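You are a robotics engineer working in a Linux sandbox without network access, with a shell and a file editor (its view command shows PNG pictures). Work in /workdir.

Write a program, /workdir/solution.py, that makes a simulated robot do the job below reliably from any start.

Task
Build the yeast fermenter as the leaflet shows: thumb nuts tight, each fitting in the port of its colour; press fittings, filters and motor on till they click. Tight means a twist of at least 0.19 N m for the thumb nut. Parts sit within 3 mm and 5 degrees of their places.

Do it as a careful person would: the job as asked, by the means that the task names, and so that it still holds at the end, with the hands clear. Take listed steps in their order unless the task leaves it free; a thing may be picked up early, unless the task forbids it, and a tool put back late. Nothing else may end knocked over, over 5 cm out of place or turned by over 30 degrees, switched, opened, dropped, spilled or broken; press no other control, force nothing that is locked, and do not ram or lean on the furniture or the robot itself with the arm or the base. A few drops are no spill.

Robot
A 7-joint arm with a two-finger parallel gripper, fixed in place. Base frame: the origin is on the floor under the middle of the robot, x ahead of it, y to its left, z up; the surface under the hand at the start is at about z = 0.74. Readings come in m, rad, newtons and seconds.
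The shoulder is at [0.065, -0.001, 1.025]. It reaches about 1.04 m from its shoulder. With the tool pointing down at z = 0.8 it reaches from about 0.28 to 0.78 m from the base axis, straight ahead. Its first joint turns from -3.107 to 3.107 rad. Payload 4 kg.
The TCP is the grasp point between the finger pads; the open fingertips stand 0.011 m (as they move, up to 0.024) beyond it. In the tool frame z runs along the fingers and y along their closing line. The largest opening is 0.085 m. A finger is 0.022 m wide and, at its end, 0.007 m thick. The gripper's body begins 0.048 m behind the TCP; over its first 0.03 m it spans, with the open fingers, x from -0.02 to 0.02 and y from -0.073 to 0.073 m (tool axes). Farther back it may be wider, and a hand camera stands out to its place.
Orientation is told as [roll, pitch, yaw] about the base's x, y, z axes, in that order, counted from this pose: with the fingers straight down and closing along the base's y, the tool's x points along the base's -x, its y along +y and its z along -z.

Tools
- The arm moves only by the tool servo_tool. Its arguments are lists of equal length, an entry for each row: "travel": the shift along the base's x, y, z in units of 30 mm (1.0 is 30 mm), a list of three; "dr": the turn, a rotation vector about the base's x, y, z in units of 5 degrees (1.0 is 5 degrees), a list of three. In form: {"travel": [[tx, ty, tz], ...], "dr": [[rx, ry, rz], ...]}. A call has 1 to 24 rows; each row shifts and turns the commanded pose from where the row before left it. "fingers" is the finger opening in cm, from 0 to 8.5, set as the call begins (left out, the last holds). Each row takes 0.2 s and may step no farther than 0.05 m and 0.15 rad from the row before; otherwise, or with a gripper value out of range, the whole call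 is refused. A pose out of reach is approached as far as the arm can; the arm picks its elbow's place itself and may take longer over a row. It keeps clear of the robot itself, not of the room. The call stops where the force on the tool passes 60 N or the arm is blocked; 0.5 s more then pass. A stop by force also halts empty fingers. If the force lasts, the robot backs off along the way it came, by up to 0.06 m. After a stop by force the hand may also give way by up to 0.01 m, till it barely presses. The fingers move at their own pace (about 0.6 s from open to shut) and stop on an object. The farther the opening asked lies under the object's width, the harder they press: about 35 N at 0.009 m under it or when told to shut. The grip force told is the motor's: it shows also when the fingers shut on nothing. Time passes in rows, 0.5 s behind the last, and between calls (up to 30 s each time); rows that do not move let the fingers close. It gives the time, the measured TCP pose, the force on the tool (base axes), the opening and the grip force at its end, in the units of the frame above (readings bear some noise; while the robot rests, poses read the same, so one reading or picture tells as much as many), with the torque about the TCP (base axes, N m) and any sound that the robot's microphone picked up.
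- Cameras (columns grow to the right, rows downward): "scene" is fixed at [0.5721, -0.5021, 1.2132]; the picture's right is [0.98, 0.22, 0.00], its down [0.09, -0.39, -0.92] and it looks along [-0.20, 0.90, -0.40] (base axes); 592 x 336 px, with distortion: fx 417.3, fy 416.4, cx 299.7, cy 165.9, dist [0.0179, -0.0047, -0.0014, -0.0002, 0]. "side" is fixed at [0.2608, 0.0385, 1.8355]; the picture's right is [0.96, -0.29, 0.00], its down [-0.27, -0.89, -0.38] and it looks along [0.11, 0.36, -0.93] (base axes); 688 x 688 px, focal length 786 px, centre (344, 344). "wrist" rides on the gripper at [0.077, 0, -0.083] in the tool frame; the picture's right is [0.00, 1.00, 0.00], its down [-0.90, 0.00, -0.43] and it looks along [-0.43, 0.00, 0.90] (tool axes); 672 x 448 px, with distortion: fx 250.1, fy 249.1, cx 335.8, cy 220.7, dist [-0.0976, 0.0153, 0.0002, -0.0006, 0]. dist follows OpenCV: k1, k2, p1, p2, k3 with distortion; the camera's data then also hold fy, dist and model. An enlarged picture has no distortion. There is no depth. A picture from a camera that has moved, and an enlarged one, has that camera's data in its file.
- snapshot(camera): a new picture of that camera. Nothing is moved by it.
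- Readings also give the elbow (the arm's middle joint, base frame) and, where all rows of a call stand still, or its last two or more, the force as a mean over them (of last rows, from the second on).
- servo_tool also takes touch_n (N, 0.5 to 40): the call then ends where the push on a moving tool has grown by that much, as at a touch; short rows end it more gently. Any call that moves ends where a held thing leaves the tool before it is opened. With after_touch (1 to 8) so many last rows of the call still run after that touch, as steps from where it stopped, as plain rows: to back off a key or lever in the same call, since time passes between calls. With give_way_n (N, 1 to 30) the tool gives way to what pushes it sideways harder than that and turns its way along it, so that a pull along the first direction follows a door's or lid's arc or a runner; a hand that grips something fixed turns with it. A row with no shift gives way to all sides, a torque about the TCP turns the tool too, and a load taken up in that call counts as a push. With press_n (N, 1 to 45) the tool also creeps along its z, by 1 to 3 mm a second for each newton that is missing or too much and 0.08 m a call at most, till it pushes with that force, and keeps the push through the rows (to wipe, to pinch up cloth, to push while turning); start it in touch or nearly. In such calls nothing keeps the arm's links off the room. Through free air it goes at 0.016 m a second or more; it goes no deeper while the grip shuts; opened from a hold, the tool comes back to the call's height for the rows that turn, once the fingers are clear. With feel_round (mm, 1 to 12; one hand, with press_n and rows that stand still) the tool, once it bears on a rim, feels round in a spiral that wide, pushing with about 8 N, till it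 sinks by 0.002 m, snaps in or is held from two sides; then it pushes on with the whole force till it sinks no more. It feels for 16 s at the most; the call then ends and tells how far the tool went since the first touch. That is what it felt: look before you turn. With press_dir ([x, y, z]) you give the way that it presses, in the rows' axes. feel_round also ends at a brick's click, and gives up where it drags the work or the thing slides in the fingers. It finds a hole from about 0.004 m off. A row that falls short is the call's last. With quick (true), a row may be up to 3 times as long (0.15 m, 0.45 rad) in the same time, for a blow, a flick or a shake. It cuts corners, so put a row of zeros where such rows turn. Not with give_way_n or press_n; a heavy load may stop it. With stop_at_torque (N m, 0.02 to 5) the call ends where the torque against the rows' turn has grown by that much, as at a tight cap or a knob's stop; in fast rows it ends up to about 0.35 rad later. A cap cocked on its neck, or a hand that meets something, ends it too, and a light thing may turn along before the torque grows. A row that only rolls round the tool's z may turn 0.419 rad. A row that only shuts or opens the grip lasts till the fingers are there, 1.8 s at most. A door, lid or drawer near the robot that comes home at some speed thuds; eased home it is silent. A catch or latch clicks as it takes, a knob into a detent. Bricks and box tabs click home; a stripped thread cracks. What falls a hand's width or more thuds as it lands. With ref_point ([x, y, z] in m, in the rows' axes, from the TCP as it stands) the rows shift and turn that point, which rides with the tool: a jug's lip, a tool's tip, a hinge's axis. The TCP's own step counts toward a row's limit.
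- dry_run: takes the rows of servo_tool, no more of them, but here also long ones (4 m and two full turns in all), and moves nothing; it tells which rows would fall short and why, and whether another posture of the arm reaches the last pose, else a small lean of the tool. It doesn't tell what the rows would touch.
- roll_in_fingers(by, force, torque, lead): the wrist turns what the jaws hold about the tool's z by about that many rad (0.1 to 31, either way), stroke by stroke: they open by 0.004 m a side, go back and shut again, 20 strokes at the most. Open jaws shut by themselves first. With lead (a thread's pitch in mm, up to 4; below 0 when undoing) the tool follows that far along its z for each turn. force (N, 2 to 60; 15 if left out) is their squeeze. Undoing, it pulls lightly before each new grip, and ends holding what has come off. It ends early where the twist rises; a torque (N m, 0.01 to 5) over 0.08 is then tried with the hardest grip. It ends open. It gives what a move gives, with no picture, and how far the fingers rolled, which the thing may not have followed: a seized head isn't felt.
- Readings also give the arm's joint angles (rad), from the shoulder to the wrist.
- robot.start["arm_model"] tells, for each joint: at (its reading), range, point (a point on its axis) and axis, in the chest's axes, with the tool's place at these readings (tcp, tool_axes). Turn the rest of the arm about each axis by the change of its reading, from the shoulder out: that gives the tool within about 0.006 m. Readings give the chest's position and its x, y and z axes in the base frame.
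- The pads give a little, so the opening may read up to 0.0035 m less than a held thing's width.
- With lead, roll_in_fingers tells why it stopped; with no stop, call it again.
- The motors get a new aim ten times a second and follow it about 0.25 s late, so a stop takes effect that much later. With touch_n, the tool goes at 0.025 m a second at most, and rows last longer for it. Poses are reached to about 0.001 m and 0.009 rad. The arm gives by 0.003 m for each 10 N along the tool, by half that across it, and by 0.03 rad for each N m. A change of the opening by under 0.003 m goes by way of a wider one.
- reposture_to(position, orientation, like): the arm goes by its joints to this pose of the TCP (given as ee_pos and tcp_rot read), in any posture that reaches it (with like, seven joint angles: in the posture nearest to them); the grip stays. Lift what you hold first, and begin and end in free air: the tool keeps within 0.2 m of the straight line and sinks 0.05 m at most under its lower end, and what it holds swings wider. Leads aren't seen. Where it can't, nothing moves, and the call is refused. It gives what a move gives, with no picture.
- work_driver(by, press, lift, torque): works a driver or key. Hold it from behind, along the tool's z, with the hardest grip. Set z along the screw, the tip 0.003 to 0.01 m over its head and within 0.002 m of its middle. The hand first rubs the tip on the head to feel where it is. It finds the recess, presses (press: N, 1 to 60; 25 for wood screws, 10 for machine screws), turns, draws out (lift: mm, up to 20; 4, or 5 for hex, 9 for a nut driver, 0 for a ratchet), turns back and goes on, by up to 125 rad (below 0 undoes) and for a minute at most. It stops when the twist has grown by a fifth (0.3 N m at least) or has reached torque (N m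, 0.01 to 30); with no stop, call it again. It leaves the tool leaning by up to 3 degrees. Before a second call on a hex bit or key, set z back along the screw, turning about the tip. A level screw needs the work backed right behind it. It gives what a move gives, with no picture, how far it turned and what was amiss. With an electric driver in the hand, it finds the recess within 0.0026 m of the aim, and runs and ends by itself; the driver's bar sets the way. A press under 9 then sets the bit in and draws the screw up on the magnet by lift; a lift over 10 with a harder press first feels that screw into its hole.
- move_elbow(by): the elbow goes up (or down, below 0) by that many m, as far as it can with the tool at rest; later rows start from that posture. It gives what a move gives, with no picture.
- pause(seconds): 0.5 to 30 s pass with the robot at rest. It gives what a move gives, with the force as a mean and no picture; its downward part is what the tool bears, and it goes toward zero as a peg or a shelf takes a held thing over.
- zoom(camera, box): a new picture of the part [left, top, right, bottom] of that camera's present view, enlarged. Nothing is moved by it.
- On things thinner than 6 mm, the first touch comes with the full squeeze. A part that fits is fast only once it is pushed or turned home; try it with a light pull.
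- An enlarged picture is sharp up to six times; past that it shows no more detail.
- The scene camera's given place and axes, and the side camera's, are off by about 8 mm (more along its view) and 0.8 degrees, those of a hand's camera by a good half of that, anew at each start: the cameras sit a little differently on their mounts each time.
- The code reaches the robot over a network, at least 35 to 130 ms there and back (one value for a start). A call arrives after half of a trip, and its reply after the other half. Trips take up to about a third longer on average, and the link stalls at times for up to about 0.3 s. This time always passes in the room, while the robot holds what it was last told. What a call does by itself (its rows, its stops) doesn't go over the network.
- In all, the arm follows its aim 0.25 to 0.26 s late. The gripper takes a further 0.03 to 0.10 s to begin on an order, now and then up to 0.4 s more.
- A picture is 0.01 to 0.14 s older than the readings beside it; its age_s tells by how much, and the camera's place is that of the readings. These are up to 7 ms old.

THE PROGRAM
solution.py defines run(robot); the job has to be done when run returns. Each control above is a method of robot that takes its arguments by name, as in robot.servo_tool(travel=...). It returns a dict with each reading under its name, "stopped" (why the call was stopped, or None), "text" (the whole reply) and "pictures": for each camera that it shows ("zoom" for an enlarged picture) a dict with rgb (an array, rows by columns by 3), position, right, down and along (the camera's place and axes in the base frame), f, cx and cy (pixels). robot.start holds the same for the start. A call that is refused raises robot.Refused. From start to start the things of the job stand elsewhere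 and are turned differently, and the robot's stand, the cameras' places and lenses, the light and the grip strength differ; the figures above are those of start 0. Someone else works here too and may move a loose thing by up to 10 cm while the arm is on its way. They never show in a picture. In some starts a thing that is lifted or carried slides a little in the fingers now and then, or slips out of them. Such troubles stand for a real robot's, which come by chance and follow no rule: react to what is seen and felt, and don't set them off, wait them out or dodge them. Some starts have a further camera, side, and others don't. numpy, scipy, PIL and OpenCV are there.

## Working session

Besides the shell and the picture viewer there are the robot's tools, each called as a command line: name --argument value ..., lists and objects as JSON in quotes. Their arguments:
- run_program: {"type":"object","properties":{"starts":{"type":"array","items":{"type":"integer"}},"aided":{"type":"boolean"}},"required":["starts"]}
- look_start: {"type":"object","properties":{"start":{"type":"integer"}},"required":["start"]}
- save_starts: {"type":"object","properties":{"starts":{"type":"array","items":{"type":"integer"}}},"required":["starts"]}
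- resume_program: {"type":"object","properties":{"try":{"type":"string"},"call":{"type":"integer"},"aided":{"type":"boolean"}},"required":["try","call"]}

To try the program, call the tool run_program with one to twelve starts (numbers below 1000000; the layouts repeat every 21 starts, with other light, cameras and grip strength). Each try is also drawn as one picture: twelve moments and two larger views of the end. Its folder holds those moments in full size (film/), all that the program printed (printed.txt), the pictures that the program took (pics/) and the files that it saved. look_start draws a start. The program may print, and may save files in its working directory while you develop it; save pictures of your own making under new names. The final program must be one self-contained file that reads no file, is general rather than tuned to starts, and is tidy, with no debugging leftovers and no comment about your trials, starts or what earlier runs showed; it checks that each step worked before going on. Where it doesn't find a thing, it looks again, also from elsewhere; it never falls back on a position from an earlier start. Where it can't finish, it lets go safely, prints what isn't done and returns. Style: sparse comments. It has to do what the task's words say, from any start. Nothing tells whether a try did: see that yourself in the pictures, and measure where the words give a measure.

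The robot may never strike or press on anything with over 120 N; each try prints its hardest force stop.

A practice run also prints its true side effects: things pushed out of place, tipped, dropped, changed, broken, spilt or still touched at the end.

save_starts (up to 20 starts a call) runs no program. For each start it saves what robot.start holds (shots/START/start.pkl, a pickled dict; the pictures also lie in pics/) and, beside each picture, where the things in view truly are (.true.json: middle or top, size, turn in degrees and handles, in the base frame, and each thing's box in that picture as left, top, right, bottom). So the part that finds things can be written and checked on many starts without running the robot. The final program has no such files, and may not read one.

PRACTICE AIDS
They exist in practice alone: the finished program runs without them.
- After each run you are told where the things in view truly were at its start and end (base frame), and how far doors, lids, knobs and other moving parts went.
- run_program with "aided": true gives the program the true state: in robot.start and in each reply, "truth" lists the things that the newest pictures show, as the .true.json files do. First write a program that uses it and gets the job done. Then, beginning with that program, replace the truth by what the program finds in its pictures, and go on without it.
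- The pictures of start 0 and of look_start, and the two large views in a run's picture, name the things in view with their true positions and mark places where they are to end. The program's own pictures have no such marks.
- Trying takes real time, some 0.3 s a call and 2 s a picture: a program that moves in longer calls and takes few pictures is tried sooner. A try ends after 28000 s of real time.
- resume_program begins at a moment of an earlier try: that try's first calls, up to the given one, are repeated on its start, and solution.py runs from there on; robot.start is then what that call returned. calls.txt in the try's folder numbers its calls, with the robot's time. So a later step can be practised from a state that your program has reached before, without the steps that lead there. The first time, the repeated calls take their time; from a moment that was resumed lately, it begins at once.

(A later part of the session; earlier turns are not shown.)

```bash
cd /workdir && ls && wc -l src/* dev/*.py && cat src/a_geo.py src/b_models.py
```

```text
dev
pics
runs
shots
solution.py
src
start0
   86 src/a_geo.py
  118 src/b_models.py
  224 src/c_vision.py
  164 src/d_arm.py
  182 src/f_job.py
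   47 dev/ba0.py
   16 dev/bias.py
    6 dev/build.py
   32 dev/exp1.py
   39 dev/exp2.py
   34 dev/exp3.py
   26 dev/exp4.py
   36 dev/exp_base.py
   92 dev/hooks.py
   36 dev/meas.py
    8 dev/meas2.py
   35 dev/meas3.py
   17 dev/mont.py
    8 dev/showlog.py
   28 dev/t1.py
   10 dev/tab.py
   46 dev/vis0.py
 1290 total
"""Builds the yeast fermenter of the leaflet. Lengths are in mm and angles in rad."""
import cv2
import numpy as np
from scipy.spatial.transform import Rotation

BENCH = 740.0
UP = np.array([0.0, 0.0, 1.0])
FINGERS_DOWN = np.diag([-1.0, 1.0, -1.0])


class Trouble(Exception):
    """A step did not work."""


# ---------------------------------------------------------------- geometry

def spin(vector):
    return Rotation.from_rotvec(vector).as_matrix()


def turn(angle):
    return spin([0.0, 0.0, angle])


def twist(matrix):
    return Rotation.from_matrix(matrix).as_rotvec()


def wrap(angle):
    return (angle + np.pi) % (2 * np.pi) - np.pi


def unit(vector):
    return vector / (np.linalg.norm(vector, axis=-1, keepdims=True) + 1e-12)


def polar(radius, angle, z=0.0):
    return np.stack(np.broadcast_arrays(radius * np.cos(angle), radius * np.sin(angle), z), -1)


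def bearing(vector):
    return np.arctan2(vector[1], vector[0])


def gap(a, b):
    return float(np.hypot(a[0] - b[0], a[1] - b[1]))


class Pose:
    def __init__(self, p=(0.0, 0.0, 0.0), R=None):
        self.p = np.array(p, float)
        self.R = np.eye(3) if R is None else R

    def __matmul__(self, other):
        return Pose(self(other.p), self.R @ other.R)

    def __call__(self, points):
        return np.asarray(points, float) @ self.R.T + self.p

    def inv(self):
        return Pose(-self.R.T @ self.p, self.R.T)

    def shifted(self, by):
        return Pose(self.p + by, self.R)

    def raised(self, by):
        return self.shifted(by * UP)

    def turned(self, vector, about):
        R = spin(vector)
        return Pose(R @ (self.p - about) + about, R @ self.R)

    @property
    def yaw(self):
        return bearing(self.R[:, 1]) - np.pi / 2

    @property
    def lean(self):
        return float(np.arccos(np.clip(self.R[2, 2], -1, 1)))


def hand_axes(yaw, tilt=0.0):
    """Closing line level; a positive tilt points the fingers toward the camera's side."""
    return turn(yaw) @ spin([0.0, tilt, 0.0]) @ FINGERS_DOWN


# ---------------------------------------------------------------- shapes of the parts

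class Round:
    """A solid of revolution, from the (radius, height) corners of its section."""
    CELL = 0.2

    def __init__(self, corners, at=(0.0, 0.0, 0.0), clear=False):
        self.corners, self.at = np.array(corners, float), np.array(at, float)
        self.low = self.corners[:, 1].min()
        cells = (self.corners - [0, self.low]) / self.CELL + [0, 2]
        solid = np.zeros((int(cells[:, 1].max()) + 4, int(cells[:, 0].max()) + 4), np.uint8)
        if not clear:
            cv2.fillPoly(solid, [np.round(cells).astype(np.int32)], 1)
        self.solid = cv2.erode(solid, np.ones((4, 4), np.uint8), anchor=(1, 1)) > 0

    def holds(self, points):
        q = points - self.at
        row = np.clip((q[..., 2] - self.low) / self.CELL + 2.5, 0, self.solid.shape[0] - 1)
        col = np.minimum(np.hypot(q[..., 0], q[..., 1]) / self.CELL + 0.5, self.solid.shape[1] - 1)
        return self.solid[row.astype(int), col.astype(int)]

    def edges(self, eye, step):
        eye = eye - self.at
        for (r, z), (r2, z2) in zip(self.corners, np.roll(self.corners, -1, 0)):
            if r > 0:
                count = int(np.clip(2 * np.pi * r / step, 16, 150))
                around = np.arange(count) * 2 * np.pi / count
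                yield polar(r, around, z) + self.at, polar(1.0, around + np.pi / 2)
            if min(r, r2) > 0 and abs(z2 - z) > 2:
                cosine = (r + (r2 - r) / (z2 - z) * (eye[2] - z)) / (np.hypot(*eye[:2]) + 1e-9)
                for side in (-1, 1) if abs(cosine) < 1 else ():
                    angle = bearing(eye) + side * np.arccos(cosine)
                    yield straight(polar(r, angle, z) + self.at, polar(r2, angle, z2) + self.at, step)


def straight(a, b, step):
    count = int(np.ceil(np.linalg.norm(b - a) / step))
    points = a + np.outer((np.arange(count) + 0.5) / count, b - a)
    return points, np.tile(unit(b - a), (count, 1))


class Model:
    """Round solids and loose straight edges; z = 0 is the underside."""

    def __init__(self, *rounds, lines=(), step=1.0):
        self.rounds, self.lines, self.step = rounds, lines, step
        self.height = max([r.corners[:, 1].max() + r.at[2] for r in rounds] + [a[2] for a, _ in lines])
        self.radius = max([r.corners[:, 0].max() + np.hypot(*r.at[:2]) for r in rounds]
                          + [np.hypot(*b[:2]) for _, b in lines])
        self.posts = [(np.zeros(3), self.radius, lines[0][0][2])] if lines else []
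        for shape in rounds:
            steps = shape.corners[[not ((shape.corners >= c).all(1) & (shape.corners != c).any(1)).any() for c in shape.corners]]
            self.posts += [(shape.at, r, z) for r, z in steps]

    def holds(self, points):
        return np.any([r.holds(points) for r in self.rounds], 0)

    def edges(self, eye):
        found = [edge for r in self.rounds for edge in r.edges(eye, self.step)]
        found += [straight(a, b, self.step) for a, b in self.lines]
        points, tangents = (np.concatenate(part) for part in zip(*found))
        seen = ~self.holds(sight_lines(points, eye)).any(1)
        return points[seen], tangents[seen]


def sight_lines(points, eye):
    return points[:, None] + unit(eye - points)[:, None] * np.geomspace(0.6, 130, 44)[:, None]


def solid(*corners, at=(0.0, 0.0, 0.0)):
    return Round([(0, corners[0][1]), *corners, (0, corners[-1][1])], at)


def fins(count, inner, outer, thickness, z):
    return [(turn(a) @ [inner, y, z], turn(a) @ [outer, y, z])
            for a in np.arange(count) * 2 * np.pi / count for y in (-thickness / 2, thickness / 2)]


def head(z):
    return [(9.1, z), (9.1, z + 33), (8.2, z + 34)]


def nipple(z):
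    return [(4, z), (4, z + 7), (2.5, z + 10)]


STUDS = polar(77.0, np.radians([90, 205, 335]))
COLOURS = ("orange", "green", "yellow", "blue", "red", "white")
PORTS = dict(zip(COLOURS, polar(40.0, np.radians(60 * np.arange(6)), 18.0)))

BASE = Model(
    solid((90, 5), (90, 21), (89, 22), (60.5, 22.2), (55.3, 22.4), (55.3, 25), (51, 30)),
    Round([(11, 30), (11, 57.5), (6.7, 57.5), (4.2, 55), (4.2, 30)]),
    *[solid((4, 22), (4, 144), (3, 144), (3, 160), (2.2, 161), at=stud) for stud in STUDS], step=2.0)
PLATE = Model(
    Round([(4.5, 0), (66, 0), (66, 7.5), (15, 8), (15, 27.3), (13.5, 29.1), (4.5, 29.2)]),
    *[Round([(9.7, 8), (9.7, 17.7), (7.8, 18), (6.3, 16.3), (6.3, 8)], port * [1, 1, 0]) for port in PORTS.values()],
    *[Round([(3.6, 8), (3.6, 7.9)], stud) for stud in STUDS], step=1.5)
SHAFT = Model(solid((2.5, 0), (4, 2), (4, 28), (7, 28), (7, 34), (4, 34), (4, 131), (2.3, 135)), step=1.5)
IMPELLER = Model(
    Round([(4.2, 0), (8.6, 0), (8.6, 6), (17.5, 6), (17.5, 8), (8.6, 8), (8.6, 14), (5.5, 14), (4.2, 12.7)]),
    lines=fins(6, 11.5, 24, 1.5, 14))
SPACER = Model(Round([(4.2, 0), (8, 0), (8, 28), (5.6, 28), (4.2, 26.6)]))
GLASS = Model(Round([(55.8, 0), (60, 0), (60, 120), (55.8, 120)], clear=True), step=2.5)
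CAGE = Model(*[Round([(51.5, z), (54.5, z), (54.5, z + 10), (51.5, z + 10)]) for z in (5.5, 85.5)],
             lines=fins(4, 45, 54, 2, 100), step=2.5)
GASKET = Model(Round([(60.5, 0), (64.3, 0), (64.3, 12), (55, 12), (55, 9), (60.5, 9)]), step=2.5)
NUT = Model(Round([(3.2, 0), (6.5, 0), (6.5, 5.5), (12.7, 5.5), (12.7, 16.5), (3.2, 16.5)]))
PROBE = Model(solid((4, 0), (6, 3), (6, 100), *head(100)), step=1.5)
THIN_PROBE = Model(solid((1.5, 0), (2, 2), (2, 66), (6, 78), (6, 100), *head(100)), step=1.5)
SPARGER = Model(solid((5, 0), (5, 14), (3, 16), (3, 76), (6, 88), (6, 110), *head(110), *nipple(144)), step=1.5)
CONDENSER = Model(solid((4.5, 0), (6, 2), (6, 22), (9, 22), (9, 32), (11, 34), (11, 72), (8.8, 74.3), *nipple(74.3)))
PLUG = Model(solid((4.5, 0), (6, 2), (6, 16), (9.1, 16), (9.1, 34), (8.2, 35)))
FILTER = Model(solid((7.5, 0), (7.5, 13), (15, 14.5), (15, 19.5), (15, 24), (15, 28.7), (3, 31), (3, 37), (3.7, 38.5), (2.3, 43)))
MOTOR = Model(Round([(15.3, 0), (20, 0), (20, 14), (20, 73), (18, 75.5), (5.8, 75.5), (5.8, 81), (2.8, 81),
                     (2.8, 70), (0, 70), (0, 14), (15.3, 14)]))
```

```bash
cd /workdir && cat src/c_vision.py src/d_arm.py
```

```text
# ---------------------------------------------------------------- pictures

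CAMERA = Pose([76.8, 0.0, -83.06], spin([0.0, np.radians(-25.5), 0.0]) @ turn(np.pi / 2))


def fingertips(opening):
    """How far the fingertips stand beyond the TCP."""
    return np.sqrt(57.15 ** 2 - (opening / 2 - 5.5) ** 2) - 33.0


def in_hand_body(points, opening):
    x, y, back = abs(points[..., 0]), abs(points[..., 1]) - opening / 2, fingertips(opening) - points[..., 2]
    pads = (x < 12) & (y > -0.4) & (y < 15) & (back > -1)
    links = (x < 21) & (y > -1.5 - 0.6 * np.maximum(back - 40, 0) * (opening > 20)) & (back > 36)
    links &= (y < 24 + 1.3 * (back - 36)) & (y + opening / 2 < 78)
    return pads | links | ((x < 22) & (y + opening / 2 < 45) & (points[..., 2] < -46))


class Lens:
    def __init__(self, picture):
        self.focal = np.array([picture["f"], picture.get("fy", picture["f"])])
        self.centre = np.array([picture["cx"], picture["cy"]]) - 0.5
        self.dist = picture.get("dist")
        self.size = np.array(picture["rgb"].shape[1::-1])

    def project(self, points):
        q = points[..., :2] / np.maximum(points[..., 2:], 1e-3)
        if self.dist is not None:
            k1, k2, p1, p2, k3 = self.dist
            x, y = np.moveaxis(np.clip(q, -50, 50), -1, 0)
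            r2 = x * x + y * y
            k = 1 + r2 * (k1 + r2 * (k2 + r2 * k3))
            q = np.stack([x * k + 2 * p1 * x * y + p2 * (r2 + 2 * x * x),
                          y * k + p1 * (r2 + 2 * y * y) + 2 * p2 * x * y], -1)
        return q * self.focal + self.centre

    def shows(self, pixels, border=3):
        return ((pixels > border) & (pixels < self.size - 1 - border)).all(-1)


def told_pose(picture):
    u, _, vt = np.linalg.svd(np.column_stack([picture["right"], picture["down"], picture["along"]]))
    return Pose(np.array(picture["position"]) * 1000, u @ vt)


def sample(image, pixels, how=cv2.INTER_LINEAR):
    pixels = np.clip(pixels, -9, 9999).astype(np.float32)
    return cv2.remap(image, pixels, None, how, borderMode=cv2.BORDER_CONSTANT)


def edge_directions(image, floor):
    """Doubled-angle direction of the colour gradient, of length near 1 on any clear edge."""
    gx, gy = (cv2.Sobel(image, cv2.CV_32F, *order, scale=1 / 8) for order in ((1, 0), (0, 1)))
    xx, yy, xy = (gx * gx).sum(2), (gy * gy).sum(2), (gx * gy).sum(2)
    return np.dstack([xx - yy, 2 * xy]) / (xx + yy + floor ** 2)[..., None]


class View:
    """A wrist picture, with the hand's pose and the camera's place on the hand."""

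    def __init__(self, picture, hand, mount, opening):
        self.lens, self.hand, self.opening = Lens(picture), hand, opening
        self.image = cv2.GaussianBlur(picture["rgb"].astype(np.float32), (0, 0), 0.7)
        self.directions = None
        self.mount(mount)

    def mount(self, mount):
        self.camera = self.hand @ mount
        self.to_camera = self.camera.inv()

    def project(self, points):
        return self.lens.project(self.to_camera(points))

    def scale(self, point):
        return self.lens.focal[0] / max(self.to_camera(point)[2], 20.0)

    def outline(self, model, pose, hiding=()):
        """The model's edges that this view should show, in the model's axes."""
        points, tangents = model.edges(pose.inv()(self.camera.p))
        rays = sight_lines(pose(points), self.camera.p)
        seen = self.lens.shows(self.project(pose(points))) & ~in_hand_body(self.hand.inv()(rays), self.opening).any(1)
        for other, place in hiding:
            seen &= ~other.holds(place.inv()(rays)).any(1)
        return points[seen], tangents[seen]

    def normals(self, points, tangents):
        pixels = self.project(points)
        along = unit(self.project(points + 0.05 * tangents) - pixels)
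        return pixels, np.stack([-along[..., 1], along[..., 0]], -1)

    def agreement(self, points, tangents, blur):
        """For each row of points, how well edges run where and as they should."""
        if self.directions is None:
            self.directions = edge_directions(self.image, 2.0)
        pixels, n = self.normals(points, tangents)
        seen = sample(cv2.GaussianBlur(self.directions, (0, 0), max(blur, 0.5)), pixels)
        return (seen[..., 0] * (n[..., 0] ** 2 - n[..., 1] ** 2) + seen[..., 1] * 2 * n[..., 0] * n[..., 1]).sum(-1)

    def snap(self, points, tangents, reach):
        """The nearest strong edge across each point: pixels, normals and weights."""
        pixels, n = self.normals(points, tangents)
        along = np.stack([n[:, 1], -n[:, 0]], 1)
        steps = np.arange(-np.ceil(1.5 * reach) - 1, np.ceil(1.5 * reach) + 1.1, 0.5)
        across = pixels[:, None] + n[:, None] * steps[:, None]
        colours = sum(sample(self.image, across + along[:, None] * k, cv2.INTER_CUBIC) for k in (-1.5, 0, 1.5)) / 3
        slope, steps = np.linalg.norm(colours[:, 2:] - colours[:, :-2], axis=2), steps[1:-1]
        peak = np.zeros(slope.shape, bool)
        peak[:, 1:-1] = (slope[:, 1:-1] >= slope[:, 2:]) & (slope[:, 1:-1] > slope[:, :-2])
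        peak &= self.lens.shows(across[:, 1:-1], 2)
        best = (peak * np.sqrt(slope) * np.exp(-0.5 * (steps / reach) ** 2)).argmax(1).clip(1, len(steps) - 2)
        rows = np.arange(len(best))
        before, top, after = (slope[rows, best + k] for k in (-1, 0, 1))
        offset = steps[best] + 0.25 * (before - after) / np.minimum(before - 2 * top + after, -1e-6)
        found = peak[rows, best]
        return pixels + n * np.where(found, offset, 0)[:, None], n, found * np.clip((top - 1.0) / 3, 0, 1)


def settle(residuals, x, weights, tolerance):
    """Robust least squares; x is in units of its prior spread."""
    for _ in range(3):
        r = residuals(x)
        J = np.stack([(residuals(x + 1e-3 * e) - r) / 1e-3 for e in np.eye(len(x))], 1)
        w = weights / (1 + (r / tolerance) ** 2) ** 2
        x = x - np.linalg.solve(J.T @ (J * w[:, None]) + np.eye(len(x)), J.T @ (w * r) + x)
    return x


class Freedom:
    """How far a pose may be off: shifts and turns in the given axes, about a pivot."""

    def __init__(self, pose, spread, axes=np.eye(3), pivot=None):
        self.pose, self.spread, self.axes = pose, np.array(spread, float), axes
        self.pivot = pose.p if pivot is None else pivot

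    def at(self, change):
        return self.pose.turned(self.axes @ change[3:], self.pivot).shifted(self.axes @ change[:3])

    def best_changes(self, views, model, changes, blur, hiding, count):
        R = spin(changes[:, 3:] @ self.axes.T)
        origins = R @ (self.pose.p - self.pivot) + self.pivot + changes[:, :3] @ self.axes.T
        R = np.swapaxes(R @ self.pose.R, 1, 2)
        score = np.zeros(len(changes))
        for view in views:
            points, tangents = view.outline(model, self.pose, hiding)
            some = slice(None, None, 1 + len(points) // 300)
            if len(points):
                score += view.agreement(points[some] @ R + origins[:, None], tangents[some] @ R,
                                        blur * view.scale(self.pose(points.mean(0))))
        best = []
        for _ in range(count):
            best.append(changes[score.argmax()])
            score[(abs(changes - best[-1]) * np.repeat([1, 0.4 * model.height + model.radius], 3)).max(1) < 3.5 * blur] = -1e9
        return best


def grid(*ranges):
    """All combinations of changes, from a (reach, step) or None for each of the six freedoms."""
    axes = [np.zeros(1) if r is None else np.arange(-int(r[0] / r[1]), int(r[0] / r[1]) + 1) * r[1] for r in ranges]
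    return np.stack(np.meshgrid(*axes, indexing="ij"), -1).reshape(-1, 6)


def refine(views, model, freedom, change, hiding=(), reaches=(1.2, 0.7, 0.4, 0.3)):
    """Pulls the model onto the edges; gives its pose and the share of its edges that are there."""
    x = change / np.maximum(freedom.spread, 1e-9)
    shown = [(view, *view.outline(model, freedom.at(change), hiding)) for view in views]
    shown = [(view, points, tangents) for view, points, tangents in shown if len(points) > 15]
    if not shown:
        return freedom.pose, 0.0
    scales = [view.scale(freedom.at(change)(points.mean(0))) for view, points, _ in shown]
    for reach in reaches:
        pose = freedom.at(x * freedom.spread)
        snapped = [view.snap(pose(points), tangents @ pose.R.T, max(reach * scale, 1.2))
                   for (view, points, tangents), scale in zip(shown, scales)]

        def residuals(x):
            moved = freedom.at(x * freedom.spread)
            return np.concatenate([((view.project(moved(points)) - pixels) * n).sum(1) / max(0.3 * scale, 1.0)
                                   for (view, points, _), (pixels, n, _), scale in zip(shown, snapped, scales)])

        weights = np.concatenate([w for _, _, w in snapped])
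        x = settle(residuals, x, weights, max(reach / 0.3, 1.0))
    return freedom.at(x * freedom.spread), float(np.mean(weights * (abs(residuals(x)) < 0.9)))


def fit(views, model, freedom, changes=None, blur=0.6, hiding=()):
    starts = [np.zeros(6)] if changes is None else freedom.best_changes(views, model, changes, blur, hiding, 3)
    return max((refine(views, model, freedom, start, hiding) for start in starts), key=lambda found: found[1])


def calibrate(views, model, pose, mount):
    """The camera's place on the hand, from several views of one still thing."""
    spread = np.array([5, 5, 5, 0.01, 0.01, 0.01, 5, 5, 0.5, 0, 0, 0.05])
    freedom = Freedom(pose, spread[6:])

    def apply(x):
        change = x * spread
        moved = mount @ Pose(change[:3], spin(change[3:6]))
        for view in views:
            view.mount(moved)
        return moved, freedom.at(change[6:])

    # Each view is matched by itself first, since the camera's error displaces the thing differently in each.
    x, snapped, shown = np.zeros(12), [], []
    for view in views:
        alone = Freedom(pose, [6, 6, 5, 0.02, 0.02, 0.05])
        seen, _ = fit([view], model, alone, grid((10, 1), (10, 1), (4, 4), None, None, (0.06, 0.03)), 0.9)
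        shown.append(view.outline(model, seen))
        snapped.append(view.snap(seen(shown[-1][0]), shown[-1][1] @ seen.R.T, 1.5))

    def residuals(x):
        seen = apply(x)[1]
        return np.concatenate([((view.project(seen(points)) - pixels) * n).sum(1)
                               for view, (points, _), (pixels, n, _) in zip(views, shown, snapped)])

    for tolerance in (50, 6, 2, 1, 1):
        weights = np.concatenate([w for _, _, w in snapped])
        x = settle(residuals, x, weights, tolerance)
        moved, seen = apply(x)
        if tolerance <= 2:
            snapped = [view.snap(seen(points), tangents @ seen.R.T, 1.3) for view, (points, tangents) in zip(views, shown)]
    still = Freedom(seen, np.zeros(6))
    return moved, seen, min(refine([view], model, still, np.zeros(6), reaches=(0.3,))[1] for view in views)


# ---------------------------------------------------------------- the arm

SHOULDER = np.array([60.0, 0.0, 1025.0])
UPPER_ARM, FOREARM, WRIST = 420.8, 314.4, 309.5


def wrist_roll(hand):
    """About what the last joint reads at this pose."""
    return wrap(np.pi + hand.yaw - bearing(hand.p - SHOULDER))


def reach_margin(hand):
    """How far the pose lies inside the arm's reach."""
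    out = hand.p - WRIST * hand.R[:, 2] - SHOULDER
    length = np.linalg.norm(out)
    bend = np.arccos(np.clip((length ** 2 + FOREARM ** 2 - UPPER_ARM ** 2) / (2 * length * FOREARM), -1, 1))
    forearm = polar(1.0, bearing(out)) * np.cos(slope := np.arcsin(out[2] / length) - bend) + UP * np.sin(slope)
    flex = np.arccos(np.clip(forearm @ hand.R[:, 2], -1, 1))
    return min(UPPER_ARM + FOREARM - 8 - length, length - 255, 200 * (2.0 - flex))


def hand_cloud(opening):
    """Points on the outside of the hand, in tool axes."""
    tip, half = fingertips(opening), opening / 2
    finger = [(11, half, tip - 36), (11, half, tip), (11, half + 7, tip), (11, half + 13.5, tip - 8),
              (11, half + 14, tip - 30), (19, half + 16, tip - 38), (14, half + 34, tip - 42),
              (14, 64 + 0.13 * opening, -62), (14, 64 + 0.13 * opening, -85)]
    knuckle = [(19, half + 1, tip - 38), (19, 13, -48), (20, 0, -48), (38, 0, -78)]
    points = [straight(np.multiply(a, [sx, sy, 1.0]), np.multiply(b, [sx, sy, 1.0]) + 1e-3, 7)[0]
              for chain in (finger, knuckle) for a, b in zip(chain, chain[1:]) for sx in (-1, 0, 1) for sy in (-1, 1)]
    points += [np.multiply(finger[1:3], [sx, sy, 1]) for sx in (-1, 1) for sy in (-1, 1)]
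    around = np.arange(24) * np.pi / 12
    points += [polar(r, around, z) for r, z in ((40, -80), (44, -110), (47, -150), (48, -200), (48, -260))]
    points += [np.array([(x, y, z) for x in np.linspace(45, 100, 7) for y in np.linspace(-20, 20, 5) for z in (-66, -110)])]
    return np.concatenate(points)


def clearance(points, obstacles):
    """The least distance from the points to upright capsules (x1, y1, x2, y2, radius, top) and the bench."""
    least = points[:, 2].min() - BENCH + 8
    if len(obstacles):
        o = np.array(obstacles)
        o = o[np.hypot(*((o[:, :2] + o[:, 2:4]) / 2 - points[0, :2]).T) < 420]
        run, q = o[:, 2:4] - o[:, :2], points[:, None, :2] - o[:, :2]
        t = np.clip((q * run).sum(-1) / ((run * run).sum(-1) + 1e-9), 0, 1)
        side = np.linalg.norm(q - t[..., None] * run, axis=-1) - o[:, 4]
        above = points[:, 2:] - o[:, 5]
        apart = np.where((side > 0) & (above > 0), np.hypot(side, above), np.maximum(side, above))
        least = min(least, apart.min(initial=1e9))
    return least


class Arm:
    def __init__(self, robot):
        self.robot, self.reply = robot, robot.start
        self.aim = self.hand
        self.mount = CAMERA
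        self.lens = Lens(robot.start["pictures"]["wrist"])
        self.offsets = []
        self.heard = ""

    @property
    def hand(self):
        R = Rotation.from_euler("xyz", self.reply["tcp_rot"]).as_matrix() @ FINGERS_DOWN
        return Pose(np.array(self.reply["ee_pos"]) * 1000, R)

    @property
    def opening(self):
        return self.reply["grip_width"] * 1000

    @property
    def force(self):
        return np.array(self.reply.get("mean force", self.reply["force"]))

    def call(self, control, **arguments):
        self.reply = getattr(self.robot, control)(**arguments)
        self.heard += self.reply["text"]
        return self.reply

    def follow(self, poses, opening=None, **options):
        """Moves through the poses, one to a row; tells why it stopped short, if it did."""
        if opening is not None:
            options["fingers"] = float(np.clip(opening, 0, 85)) / 10
        for first in range(0, len(poses), 24):
            chain = [self.aim, *poses[first:first + 24]]
            self.call("servo_tool", **options,
                      travel=[((b.p - a.p) / 30).tolist() for a, b in zip(chain, chain[1:])],
                      dr=[(twist(b.R @ a.R.T) / np.radians(5)).tolist() for a, b in zip(chain, chain[1:])])
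            hand, self.aim = self.hand, chain[-1]
            if (self.reply["stopped"] or "press_n" in options or abs(hand.p - self.aim.p).max() > 3
                    or abs(twist(hand.R @ self.aim.R.T)).max() > 0.03):
                self.aim = hand
            if self.reply["stopped"]:
                break
        return self.reply["stopped"]

    def line(self, goal, step=40.0, rest=0, **options):
        start = self.aim
        shift, rotation = goal.p - start.p, twist(goal.R @ start.R.T)
        rows = int(max(1, np.ceil(np.linalg.norm(shift) / step), np.ceil(np.linalg.norm(rotation) / 0.12)))
        poses = [Pose(start.p + shift * k / rows, spin(rotation * k / rows) @ start.R) for k in range(1, rows + 1)]
        return self.follow(poses + [goal] * rest, **options)

    def fingers(self, opening):
        self.follow([self.aim], opening)

    def wait(self, rows=3):
        self.follow([self.aim] * rows)

    def travel(self, goal, height, step=44.0, **options):
        """Up to the height, across and down to the goal, turning the way that the wrist allows."""
        start = self.aim
        roll = self.reply["joint angles"][6]
        roll += wrap(wrist_roll(start) - roll)
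        swing = wrap(bearing(goal.p - SHOULDER) - bearing(start.p - SHOULDER))
        yaw = wrist_roll(goal) - roll + swing
        leans = [turn(-pose.yaw) @ pose.R for pose in (start, goal)]
        tipping = twist(leans[1] @ leans[0].T)

        def across(s):
            p = start.p + (goal.p - start.p) * s
            pose = Pose([*p[:2], max(p[2], height)], turn(start.yaw + yaw * s) @ spin(tipping * s) @ leans[0])
            outward = polar(1.0, bearing(p - SHOULDER)) * (4 if gap(p, SHOULDER) < 400 else -4)
            for _ in range(40):
                pose = pose.shifted(outward) if reach_margin(pose) < 0 else pose
            return pose

        corners = [start] + [across(s) for s in np.linspace(0, 1, 41)] + [goal]
        return self.follow(paced(corners, step) + [goal], **options)

    def view_of(self, points):
        """A wrist picture, enlarged to show just these points."""
        pixels = self.lens.project((self.hand @ self.mount).inv()(points))
        low, high = np.clip(pixels.min(0), 0, self.lens.size), np.clip(pixels.max(0), 0, self.lens.size)
        return self.view((low + high) / 2 / self.lens.size, np.clip(((high - low) / self.lens.size).max(), 1 / 6, 1))

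    def view(self, middle=(0.5, 0.5), share=1.0):
        if share > 0.95:
            picture = self.robot.snapshot(camera="wrist")["pictures"]["wrist"]
        else:
            middle = np.clip(middle, share / 2, 1 - share / 2)
            box = np.concatenate([(middle + side * share / 2) * self.lens.size for side in (-1, 1)])
            picture = self.robot.zoom(camera="wrist", box=box.round().astype(int).tolist())["pictures"]["zoom"]
        hand = told_pose(picture) @ CAMERA.inv()
        self.offsets.append(hand.p - self.hand.p)
        return View(picture, hand.shifted(-np.median(self.offsets[:7], 0)), self.mount, self.opening)


def paced(corners, step):
    """Rows along a chain of poses, with a gentle start and stop."""
    pairs = list(zip(corners, corners[1:]))
    turns = [twist(b.R @ a.R.T) for a, b in pairs]
    costs = [max(np.linalg.norm(b.p - a.p) / step, np.linalg.norm(w) / 0.14, 1e-6) for (a, b), w in zip(pairs, turns)]
    marks = np.concatenate([[0], np.cumsum(costs)])
    shares = np.ones(int(np.ceil(marks[-1])) + 1)
    shares[[0, -1]] = 0.5
    poses = []
    for mark in np.cumsum(shares) / shares.sum() * marks[-1]:
        k = min(np.searchsorted(marks, mark), len(pairs)) - 1
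        (a, b), s = pairs[k], (mark - marks[k]) / costs[k]
        poses.append(Pose(a.p + (b.p - a.p) * s, spin(turns[k] * s) @ a.R))
    return poses
```

```bash
cd /workdir && cat src/f_job.py dev/hooks.py dev/build.py
```

```text
# ---------------------------------------------------------------- the job

class Part:
    """A loose part. The fingertips reach down to `floor` on it and close across `width`, `off` from its axis."""

    def __init__(self, name, model, width, floor, pad=10.0, off=0.0, play=14.0, lift=20.0, symmetry=0, sunk=0.0):
        self.name, self.model, self.width, self.floor, self.pad, self.off = name, model, width, floor, pad, off
        self.play, self.lift, self.symmetry, self.sunk = play, lift, symmetry, sunk
        self.pose, self.placed = None, False

    def grip(self, yaw, tilt, side=1):
        R = hand_axes(yaw, tilt)
        height = self.floor + self.pad * np.cos(tilt) + 11 * abs(np.sin(tilt))
        point = self.pose([0, 0, height]) + side * self.off * R[:, 1]
        return Pose(point - (fingertips(self.width) - self.pad) * R[:, 2], R)

    def bounds(self, pose, margin):
        around = np.arange(12) * np.pi / 6
        return pose(np.concatenate([polar(self.model.radius + margin, around, z) for z in (-margin / 2, self.model.height + margin / 2)]))


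def kit():
    fitting = dict(width=18, play=12, lift=112, pad=12)
    parts = [
        Part("shaft", SHAFT, 8, 105, pad=15, play=22, lift=40, sunk=28),
        Part("lower impeller", IMPELLER, 48, 2.5, pad=6, symmetry=6),
        Part("spacer", SPACER, 16, 5, play=16),
        Part("upper impeller", IMPELLER, 48, 2.5, pad=6, symmetry=6),
        Part("glass", GLASS, 4, 95, pad=12, off=58, play=16),
        Part("cage", CAGE, 3, 86, pad=5, off=53, play=18, symmetry=4),
        Part("gasket", GASKET, 9.5, 2.5, pad=6, off=59.7, play=18),
        Part("plate", PLATE, 30, 12, pad=9, play=9, symmetry=1),
        *[Part(f"nut {k}", NUT, 25.5, 4, pad=7, play=16) for k in (1, 2, 3)],
        Part("yellow", THIN_PROBE, floor=106, sunk=100, **fitting),
        Part("green", PROBE, floor=106, sunk=100, **fitting),
        Part("red", PROBE, floor=106, sunk=100, **fitting),
        Part("white", PLUG, 18, 18.5, pad=8, play=12, lift=30, sunk=16),
        Part("orange", CONDENSER, 22, 46, pad=12, play=12, lift=35, sunk=22),
        Part("blue", SPARGER, floor=116, sunk=110, **{**fitting, "lift": 122}),
        Part("orange filter", FILTER, 30, 11, play=12),
        Part("blue filter", FILTER, 30, 11, play=12),
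        Part("motor", MOTOR, 40, 48, pad=13, play=12)]
    return {part.name: part for part in parts}


def post(point, radius, top):
    return (point[0], point[1], point[0], point[1], radius, top)


class Job:
    def __init__(self, robot):
        self.arm = Arm(robot)
        self.parts = kit()
        self.base = None
        self.stands = {}
        self.held, self.in_hand = None, None

    def obstacles(self, but=None):
        found = list(self.stands.values())
        standing = [(part.model, part.pose) for part in self.parts.values()
                    if part.pose and part is not but and part is not self.held and not (part.placed and part.off)]
        for model, pose in standing + [(BASE, self.base)] * bool(self.base):
            found += [post(pose(at), r, pose(at)[2] + z) for at, r, z in model.posts]
        return found

    def travel(self, goal, **options):
        """Moves to the goal with the hand and its load clear of all that stands on the way."""
        start, lowest = self.arm.aim, 0.0
        for hand in (start, goal):
            points = hand(hand_cloud(self.arm.opening))
            if self.held:
                points = np.concatenate([points, self.held.bounds(hand @ self.in_hand, 0)])
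            lowest = max(lowest, hand.p[2] - points[:, 2].min())
        way = np.linspace(start.p, goal.p, 20)
        tops = [o[5] for o in self.obstacles() if clearance(way * [1, 1, 0] + BENCH * UP + 200 * UP, [(*o[:5], 2000)]) < 150]
        if self.arm.travel(goal, max(tops + [BENCH + 60]) + 20 + lowest, **options):
            raise Trouble(f"the arm stopped on its way: {self.arm.reply['stopped']}")

    def choose(self, candidates, opening, but=None, lift=30.0):
        """The best of (hand pose, extra cost) by reach, room around the hand and wrist angle."""
        cloud, obstacles, best, least = hand_cloud(opening), self.obstacles(but), None, np.inf
        for hand, cost in candidates:
            roll = abs(wrist_roll(hand))
            margin = min(reach_margin(hand), reach_margin(hand.raised(lift)))
            cost += 0.6 * max(15 - margin, 0) + 5 * roll + 60 * max(roll - 2.1, 0)
            if margin < 0 or roll > 2.75 or cost > least:
                continue
            room = clearance(hand(cloud), obstacles)
            cost += 1.2 * max(20 - room, 0) + 25 * max(4 - room, 0)
            if room > 0.5 and cost < least:
                best, least = hand, cost
        if best is None:
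            raise Trouble("no way to reach there")
        return best

    def plan_grip(self, part):
        yaws = np.arange(24) * np.pi / 12
        if part.model is IMPELLER:
            yaws = part.pose.yaw + np.pi / 2 + np.arange(6) * np.pi / 3
        elif part.model is PLATE:
            yaws = part.pose.yaw + np.arange(6) * np.pi / 3
        elif part.model is CAGE:
            yaws = part.pose.yaw + np.add.outer(np.arange(4) * np.pi / 2, np.radians([28, 45, 62])).ravel()
        candidates = [(part.grip(yaw, tilt, side), 80 * abs(tilt)) for tilt in np.radians([0, 10, -10, 18, -18, 26, 34, 42])
                      for yaw in yaws for side in ((1, -1) if part.off else (1,))]
        return self.choose(candidates, part.width + part.play, part, max(part.lift, self.hover_height(part)))

    @staticmethod
    def hover_height(part):
        return part.model.height - part.floor + 30

    def measure(self, part, reach=9.0):
        """Finds a standing part near where it is thought to be."""
        view = self.arm.view_of(part.bounds(part.pose, reach + 3))
        freedom = Freedom(part.pose, [reach, reach, 0.3, 0, 0, 0.2 if part.symmetry else 0])
        changes = grid((reach, 1), (reach, 1), None, None, None, (0.06, 0.03) if part.symmetry else None)
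        hiding = [(Model(solid((200, -200), (200, 0))), part.pose.raised(part.sunk - 0.5))] if part.sunk else []
        return fit([view], part.model, freedom, changes, hiding=hiding)

    def measure_held(self, hiding=()):
        part = self.held
        pose = self.arm.hand @ self.in_hand
        view = self.arm.view_of(part.bounds(pose, 7))
        pose = view.hand @ self.in_hand
        pivot = view.hand([0, 0, fingertips(part.width) - part.pad])
        loose = 0.03 if part.off else 0.004
        freedom = Freedom(pose, [1.5, 0.4, 1.5, loose, 0.02, 0.05 if part.symmetry or part.off else 0], view.hand.R, pivot)
        found, share = fit([view], part.model, freedom, hiding=hiding)
        self.log("held", part.name, share, view.hand.R.T @ (found.p - pose.p), view.hand.R.T @ twist(found.R @ pose.R.T))
        self.in_hand = view.hand.inv() @ found
        return share

    def log(self, *a):
        print(*a)

    def pick(self, part):
        arm = self.arm
        grip = self.plan_grip(part)
        self.travel(grip.raised(self.hover_height(part)), opening=part.width + part.play)
        before = part.pose
        part.pose, share = self.measure(part)
        self.log("seen", part.name, share, part.pose.p, part.pose.p - before.p, "roll", wrist_roll(grip), "tilt", np.pi - grip.lean)
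        grip = grip.turned(wrap(part.pose.yaw - before.yaw) * UP, before.p).shifted(part.pose.p - before.p)
        arm.line(grip.raised(part.model.height - part.floor + 4))
        if arm.line(grip, touch_n=8):
            raise Trouble("touched")
        arm.fingers(0)
        self.held, self.in_hand = part, arm.hand.inv() @ part.pose
        centred = (self.in_hand.p[1] - np.sign(self.in_hand.p[1]) * part.off)
        self.in_hand = self.in_hand.shifted([0, -centred, 0])
        arm.line(grip.raised(part.lift), step=25)

    def plan_place(self, seat, lift):
        """The hand's pose that puts the held part at the seat, turned as it suits."""
        part = self.held
        yaws = [0.0] if part.symmetry == 1 else np.arange(4) * np.pi / 2 if part.model is CAGE else np.arange(24) * np.pi / 12
        seats = [seat @ Pose(R=turn(yaw)) for yaw in yaws]
        hand = self.choose([(s @ self.in_hand.inv(), 0) for s in seats], part.width + part.play, lift=lift)
        return hand @ self.in_hand

    def hand_for(self, pose):
        return pose @ self.in_hand.inv()

    def bring(self, seat, entry, stop=0.0):
        """Brings the held part over its seat; it meets its guide `entry` above the seat."""
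        seat = self.plan_place(seat.raised(stop), entry + 10 - stop).raised(-stop)
        self.travel(self.hand_for(seat.raised(entry + 10)), step=36)
        self.measure_held()
        self.arm.line(self.hand_for(seat.raised(entry + 3)))
        return seat

    def let_go(self, seat, rise):
        part = self.held
        self.arm.fingers(part.width + part.play)
        part.pose, part.placed, self.held = seat, True, None
        self.arm.line(self.arm.aim.raised(rise))

    def report(self, seat):
        now = self.arm.hand @ self.in_hand
        self.log("   at", now.p - seat.p, "lean", now.lean, "force", self.arm.force)



# ---- dev hooks
import pickle, time, re, os
np.set_printoptions(precision=3, suppress=True, linewidth=200)
COUNT = [0]
FITS = []
SAVE_VIEWS = [True]
T0 = time.time()


class Spy:
    def __init__(self, robot):
        self._r = robot; self.start = robot.start; self.Refused = robot.Refused

    def __getattr__(self, name):
        def f(**k):
            r = getattr(self._r, name)(**k); COUNT[0] += 1
            if 'ee_pos' in r:
                known = ('time_s','ee_pos','tcp_rot','force','mean force','ft_torque','grip_width','finger_force','joint angles','elbow','joints allow','chest')
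                extra = [l for l in r['text'].split('\n') if l and not l.startswith(known)]
                o = {a: (round(b, 2) if isinstance(b, float) else b) for a, b in k.items() if a not in ('travel', 'dr')}
                print(f"  #{COUNT[0]} t={r['time_s']:.0f}/{time.time()-T0:.0f} {name[:5]}{len(k.get('travel',[]))} {o} p={np.round(np.array(r['ee_pos'])*1000,1).tolist()} F={r.get('mean force',r['force'])} T={r['ft_torque']} w={r['grip_width']*1000:.1f}/{r['finger_force']:.0f} j3,7={r['joint angles'][2]:.1f},{r['joint angles'][6]:.1f}", (r['stopped'] or '')[:60], [e[:300] for e in extra if not e.startswith('stopped in row')] or '')
            return r
        return f


def overlay(v, model, pose, hiding=()):
    im = (255*(v.image.clip(0,255)/255)**0.8).astype(np.uint8)[...,::-1].copy(); P, T = v.outline(model, pose, hiding)
    if len(P):
        sc = v.scale(pose(P.mean(0))); px, n, w = v.snap(pose(P), T@pose.R.T, max(1.2, 0.3*sc)); uv = v.project(pose(P))
        ok = (abs(((uv-px)*n).sum(1)) < 0.9*max(1, 0.3*sc)) & (w > 0.4)
        for u, o in zip(uv, ok): cv2.circle(im, tuple(np.round(u*16).astype(int)), 12, (255,255,0) if o else (255,0,255), -1, cv2.LINE_AA, 4)
    return im


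def mname(model):
    return next((k for k, v in globals().items() if v is model and k.isupper()), 'X')


_fit, _vinit = fit, View.__init__
def _vi(self, picture, hand, mount, opening):
    _vinit(self, picture, hand, mount, opening); self.call = COUNT[0]
    if SAVE_VIEWS[0]:
        with open('views.pkl', 'ab') as f:
            pickle.dump((COUNT[0], {k: (cv2.imencode('.png', v)[1] if k == 'rgb' else v) for k, v in picture.items()}, hand.p, hand.R, opening, mount.p, mount.R), f)
View.__init__ = _vi


def fit(views, model, freedom, changes=None, blur=0.6, hiding=(), **k):
    pose, share = _fit(views, model, freedom, changes, blur, hiding, **k)
    P = lambda p: (p.p, p.R)
    FITS.append(dict(model=mname(model), views=[(v.call, P(v.hand), P(v.camera), v.opening) for v in views], pose=P(pose), share=share,
                     start=P(freedom.pose), spread=freedom.spread, axes=freedom.axes, pivot=freedom.pivot))
    cv2.imwrite(f'fit_{views[-1].call:03d}_{len(FITS):03d}_{mname(model)}_{share*100:.0f}.jpg', overlay(views[-1], model, pose, hiding))
    pickle.dump(FITS, open('fits.pkl', 'wb'))
    return pose, share


def freeze(x):
    if isinstance(x, Pose): return ('POSE', x.p, x.R)
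    if isinstance(x, dict): return {k: freeze(v) for k, v in x.items()}
    return x
def thaw(x):
    if isinstance(x, tuple) and len(x) == 3 and isinstance(x[0], str) and x[0] == 'POSE': return Pose(x[1], x[2])
    if isinstance(x, dict): return {k: thaw(v) for k, v in x.items()}
    return x


def checkpoint(job, tag):
    s = dict(count=COUNT[0], job={k: v for k, v in job.__dict__.items() if k not in ('arm', 'parts', 'held', 'views')}, held=job.held and job.held.name,
             parts={n: {k: v for k, v in p.__dict__.items() if k in ('pose', 'placed', 'sunk', 'home')} for n, p in job.parts.items()},
             arm={k: v for k, v in job.arm.__dict__.items() if k in ('aim', 'mount', 'offsets')}, reply={k: v for k, v in job.arm.reply.items() if k != 'pictures'}, lens=job.arm.lens.__dict__)
    pickle.dump(freeze(s), open(f'ck_{COUNT[0]}.pkl', 'wb'))
    print(f'== CHECKPOINT {COUNT[0]} before {tag}')


def restore(robot, path):
    s = thaw(pickle.load(open(path, 'rb')))
    robot.start = dict(s['reply'], pictures=pickle.load(open('/workdir/shots/0/start.pkl', 'rb'))['pictures'])
    job = Job(robot); job.__dict__.update(s['job']); job.arm.__dict__.update(s['arm']); COUNT[0] = s['count']
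    for n, p in s['parts'].items(): job.parts[n].__dict__.update(p)
    job.held = job.parts[s['held']] if s['held'] else None
    return job


def scene_shot(job, P, half, cam='scene'):
    import json
    c = SC[cam]; d = np.array(P)/1000 - c['position']; z = d@c['along']
    u = c['cx']+c['f']*(d@c['right'])/z; v = c['cy']+c['f']*(d@c['down'])/z; h = half/1000*c['f']/z
    H, W = c['rgb'].shape[:2]
    job.arm.robot.zoom(camera=cam, box=[max(0, int(u-h)), max(0, int(v-h)), min(W, int(u+h)), min(H, int(v+h))])

import sys,glob
# build.py final | build.py EXPFILE [RESUME_CK]
src=''.join(open(f).read() for f in sorted(glob.glob('/workdir/src/*.py')))
if sys.argv[1]!='final':
    src+=open('/workdir/dev/hooks.py').read()+f"RESUME = {repr(sys.argv[2]) if len(sys.argv)>2 else None}\n"+open(sys.argv[1]).read()
open('/workdir/solution.py','w').write(src.rstrip()+'\n'); compile(src,'s','exec')
```

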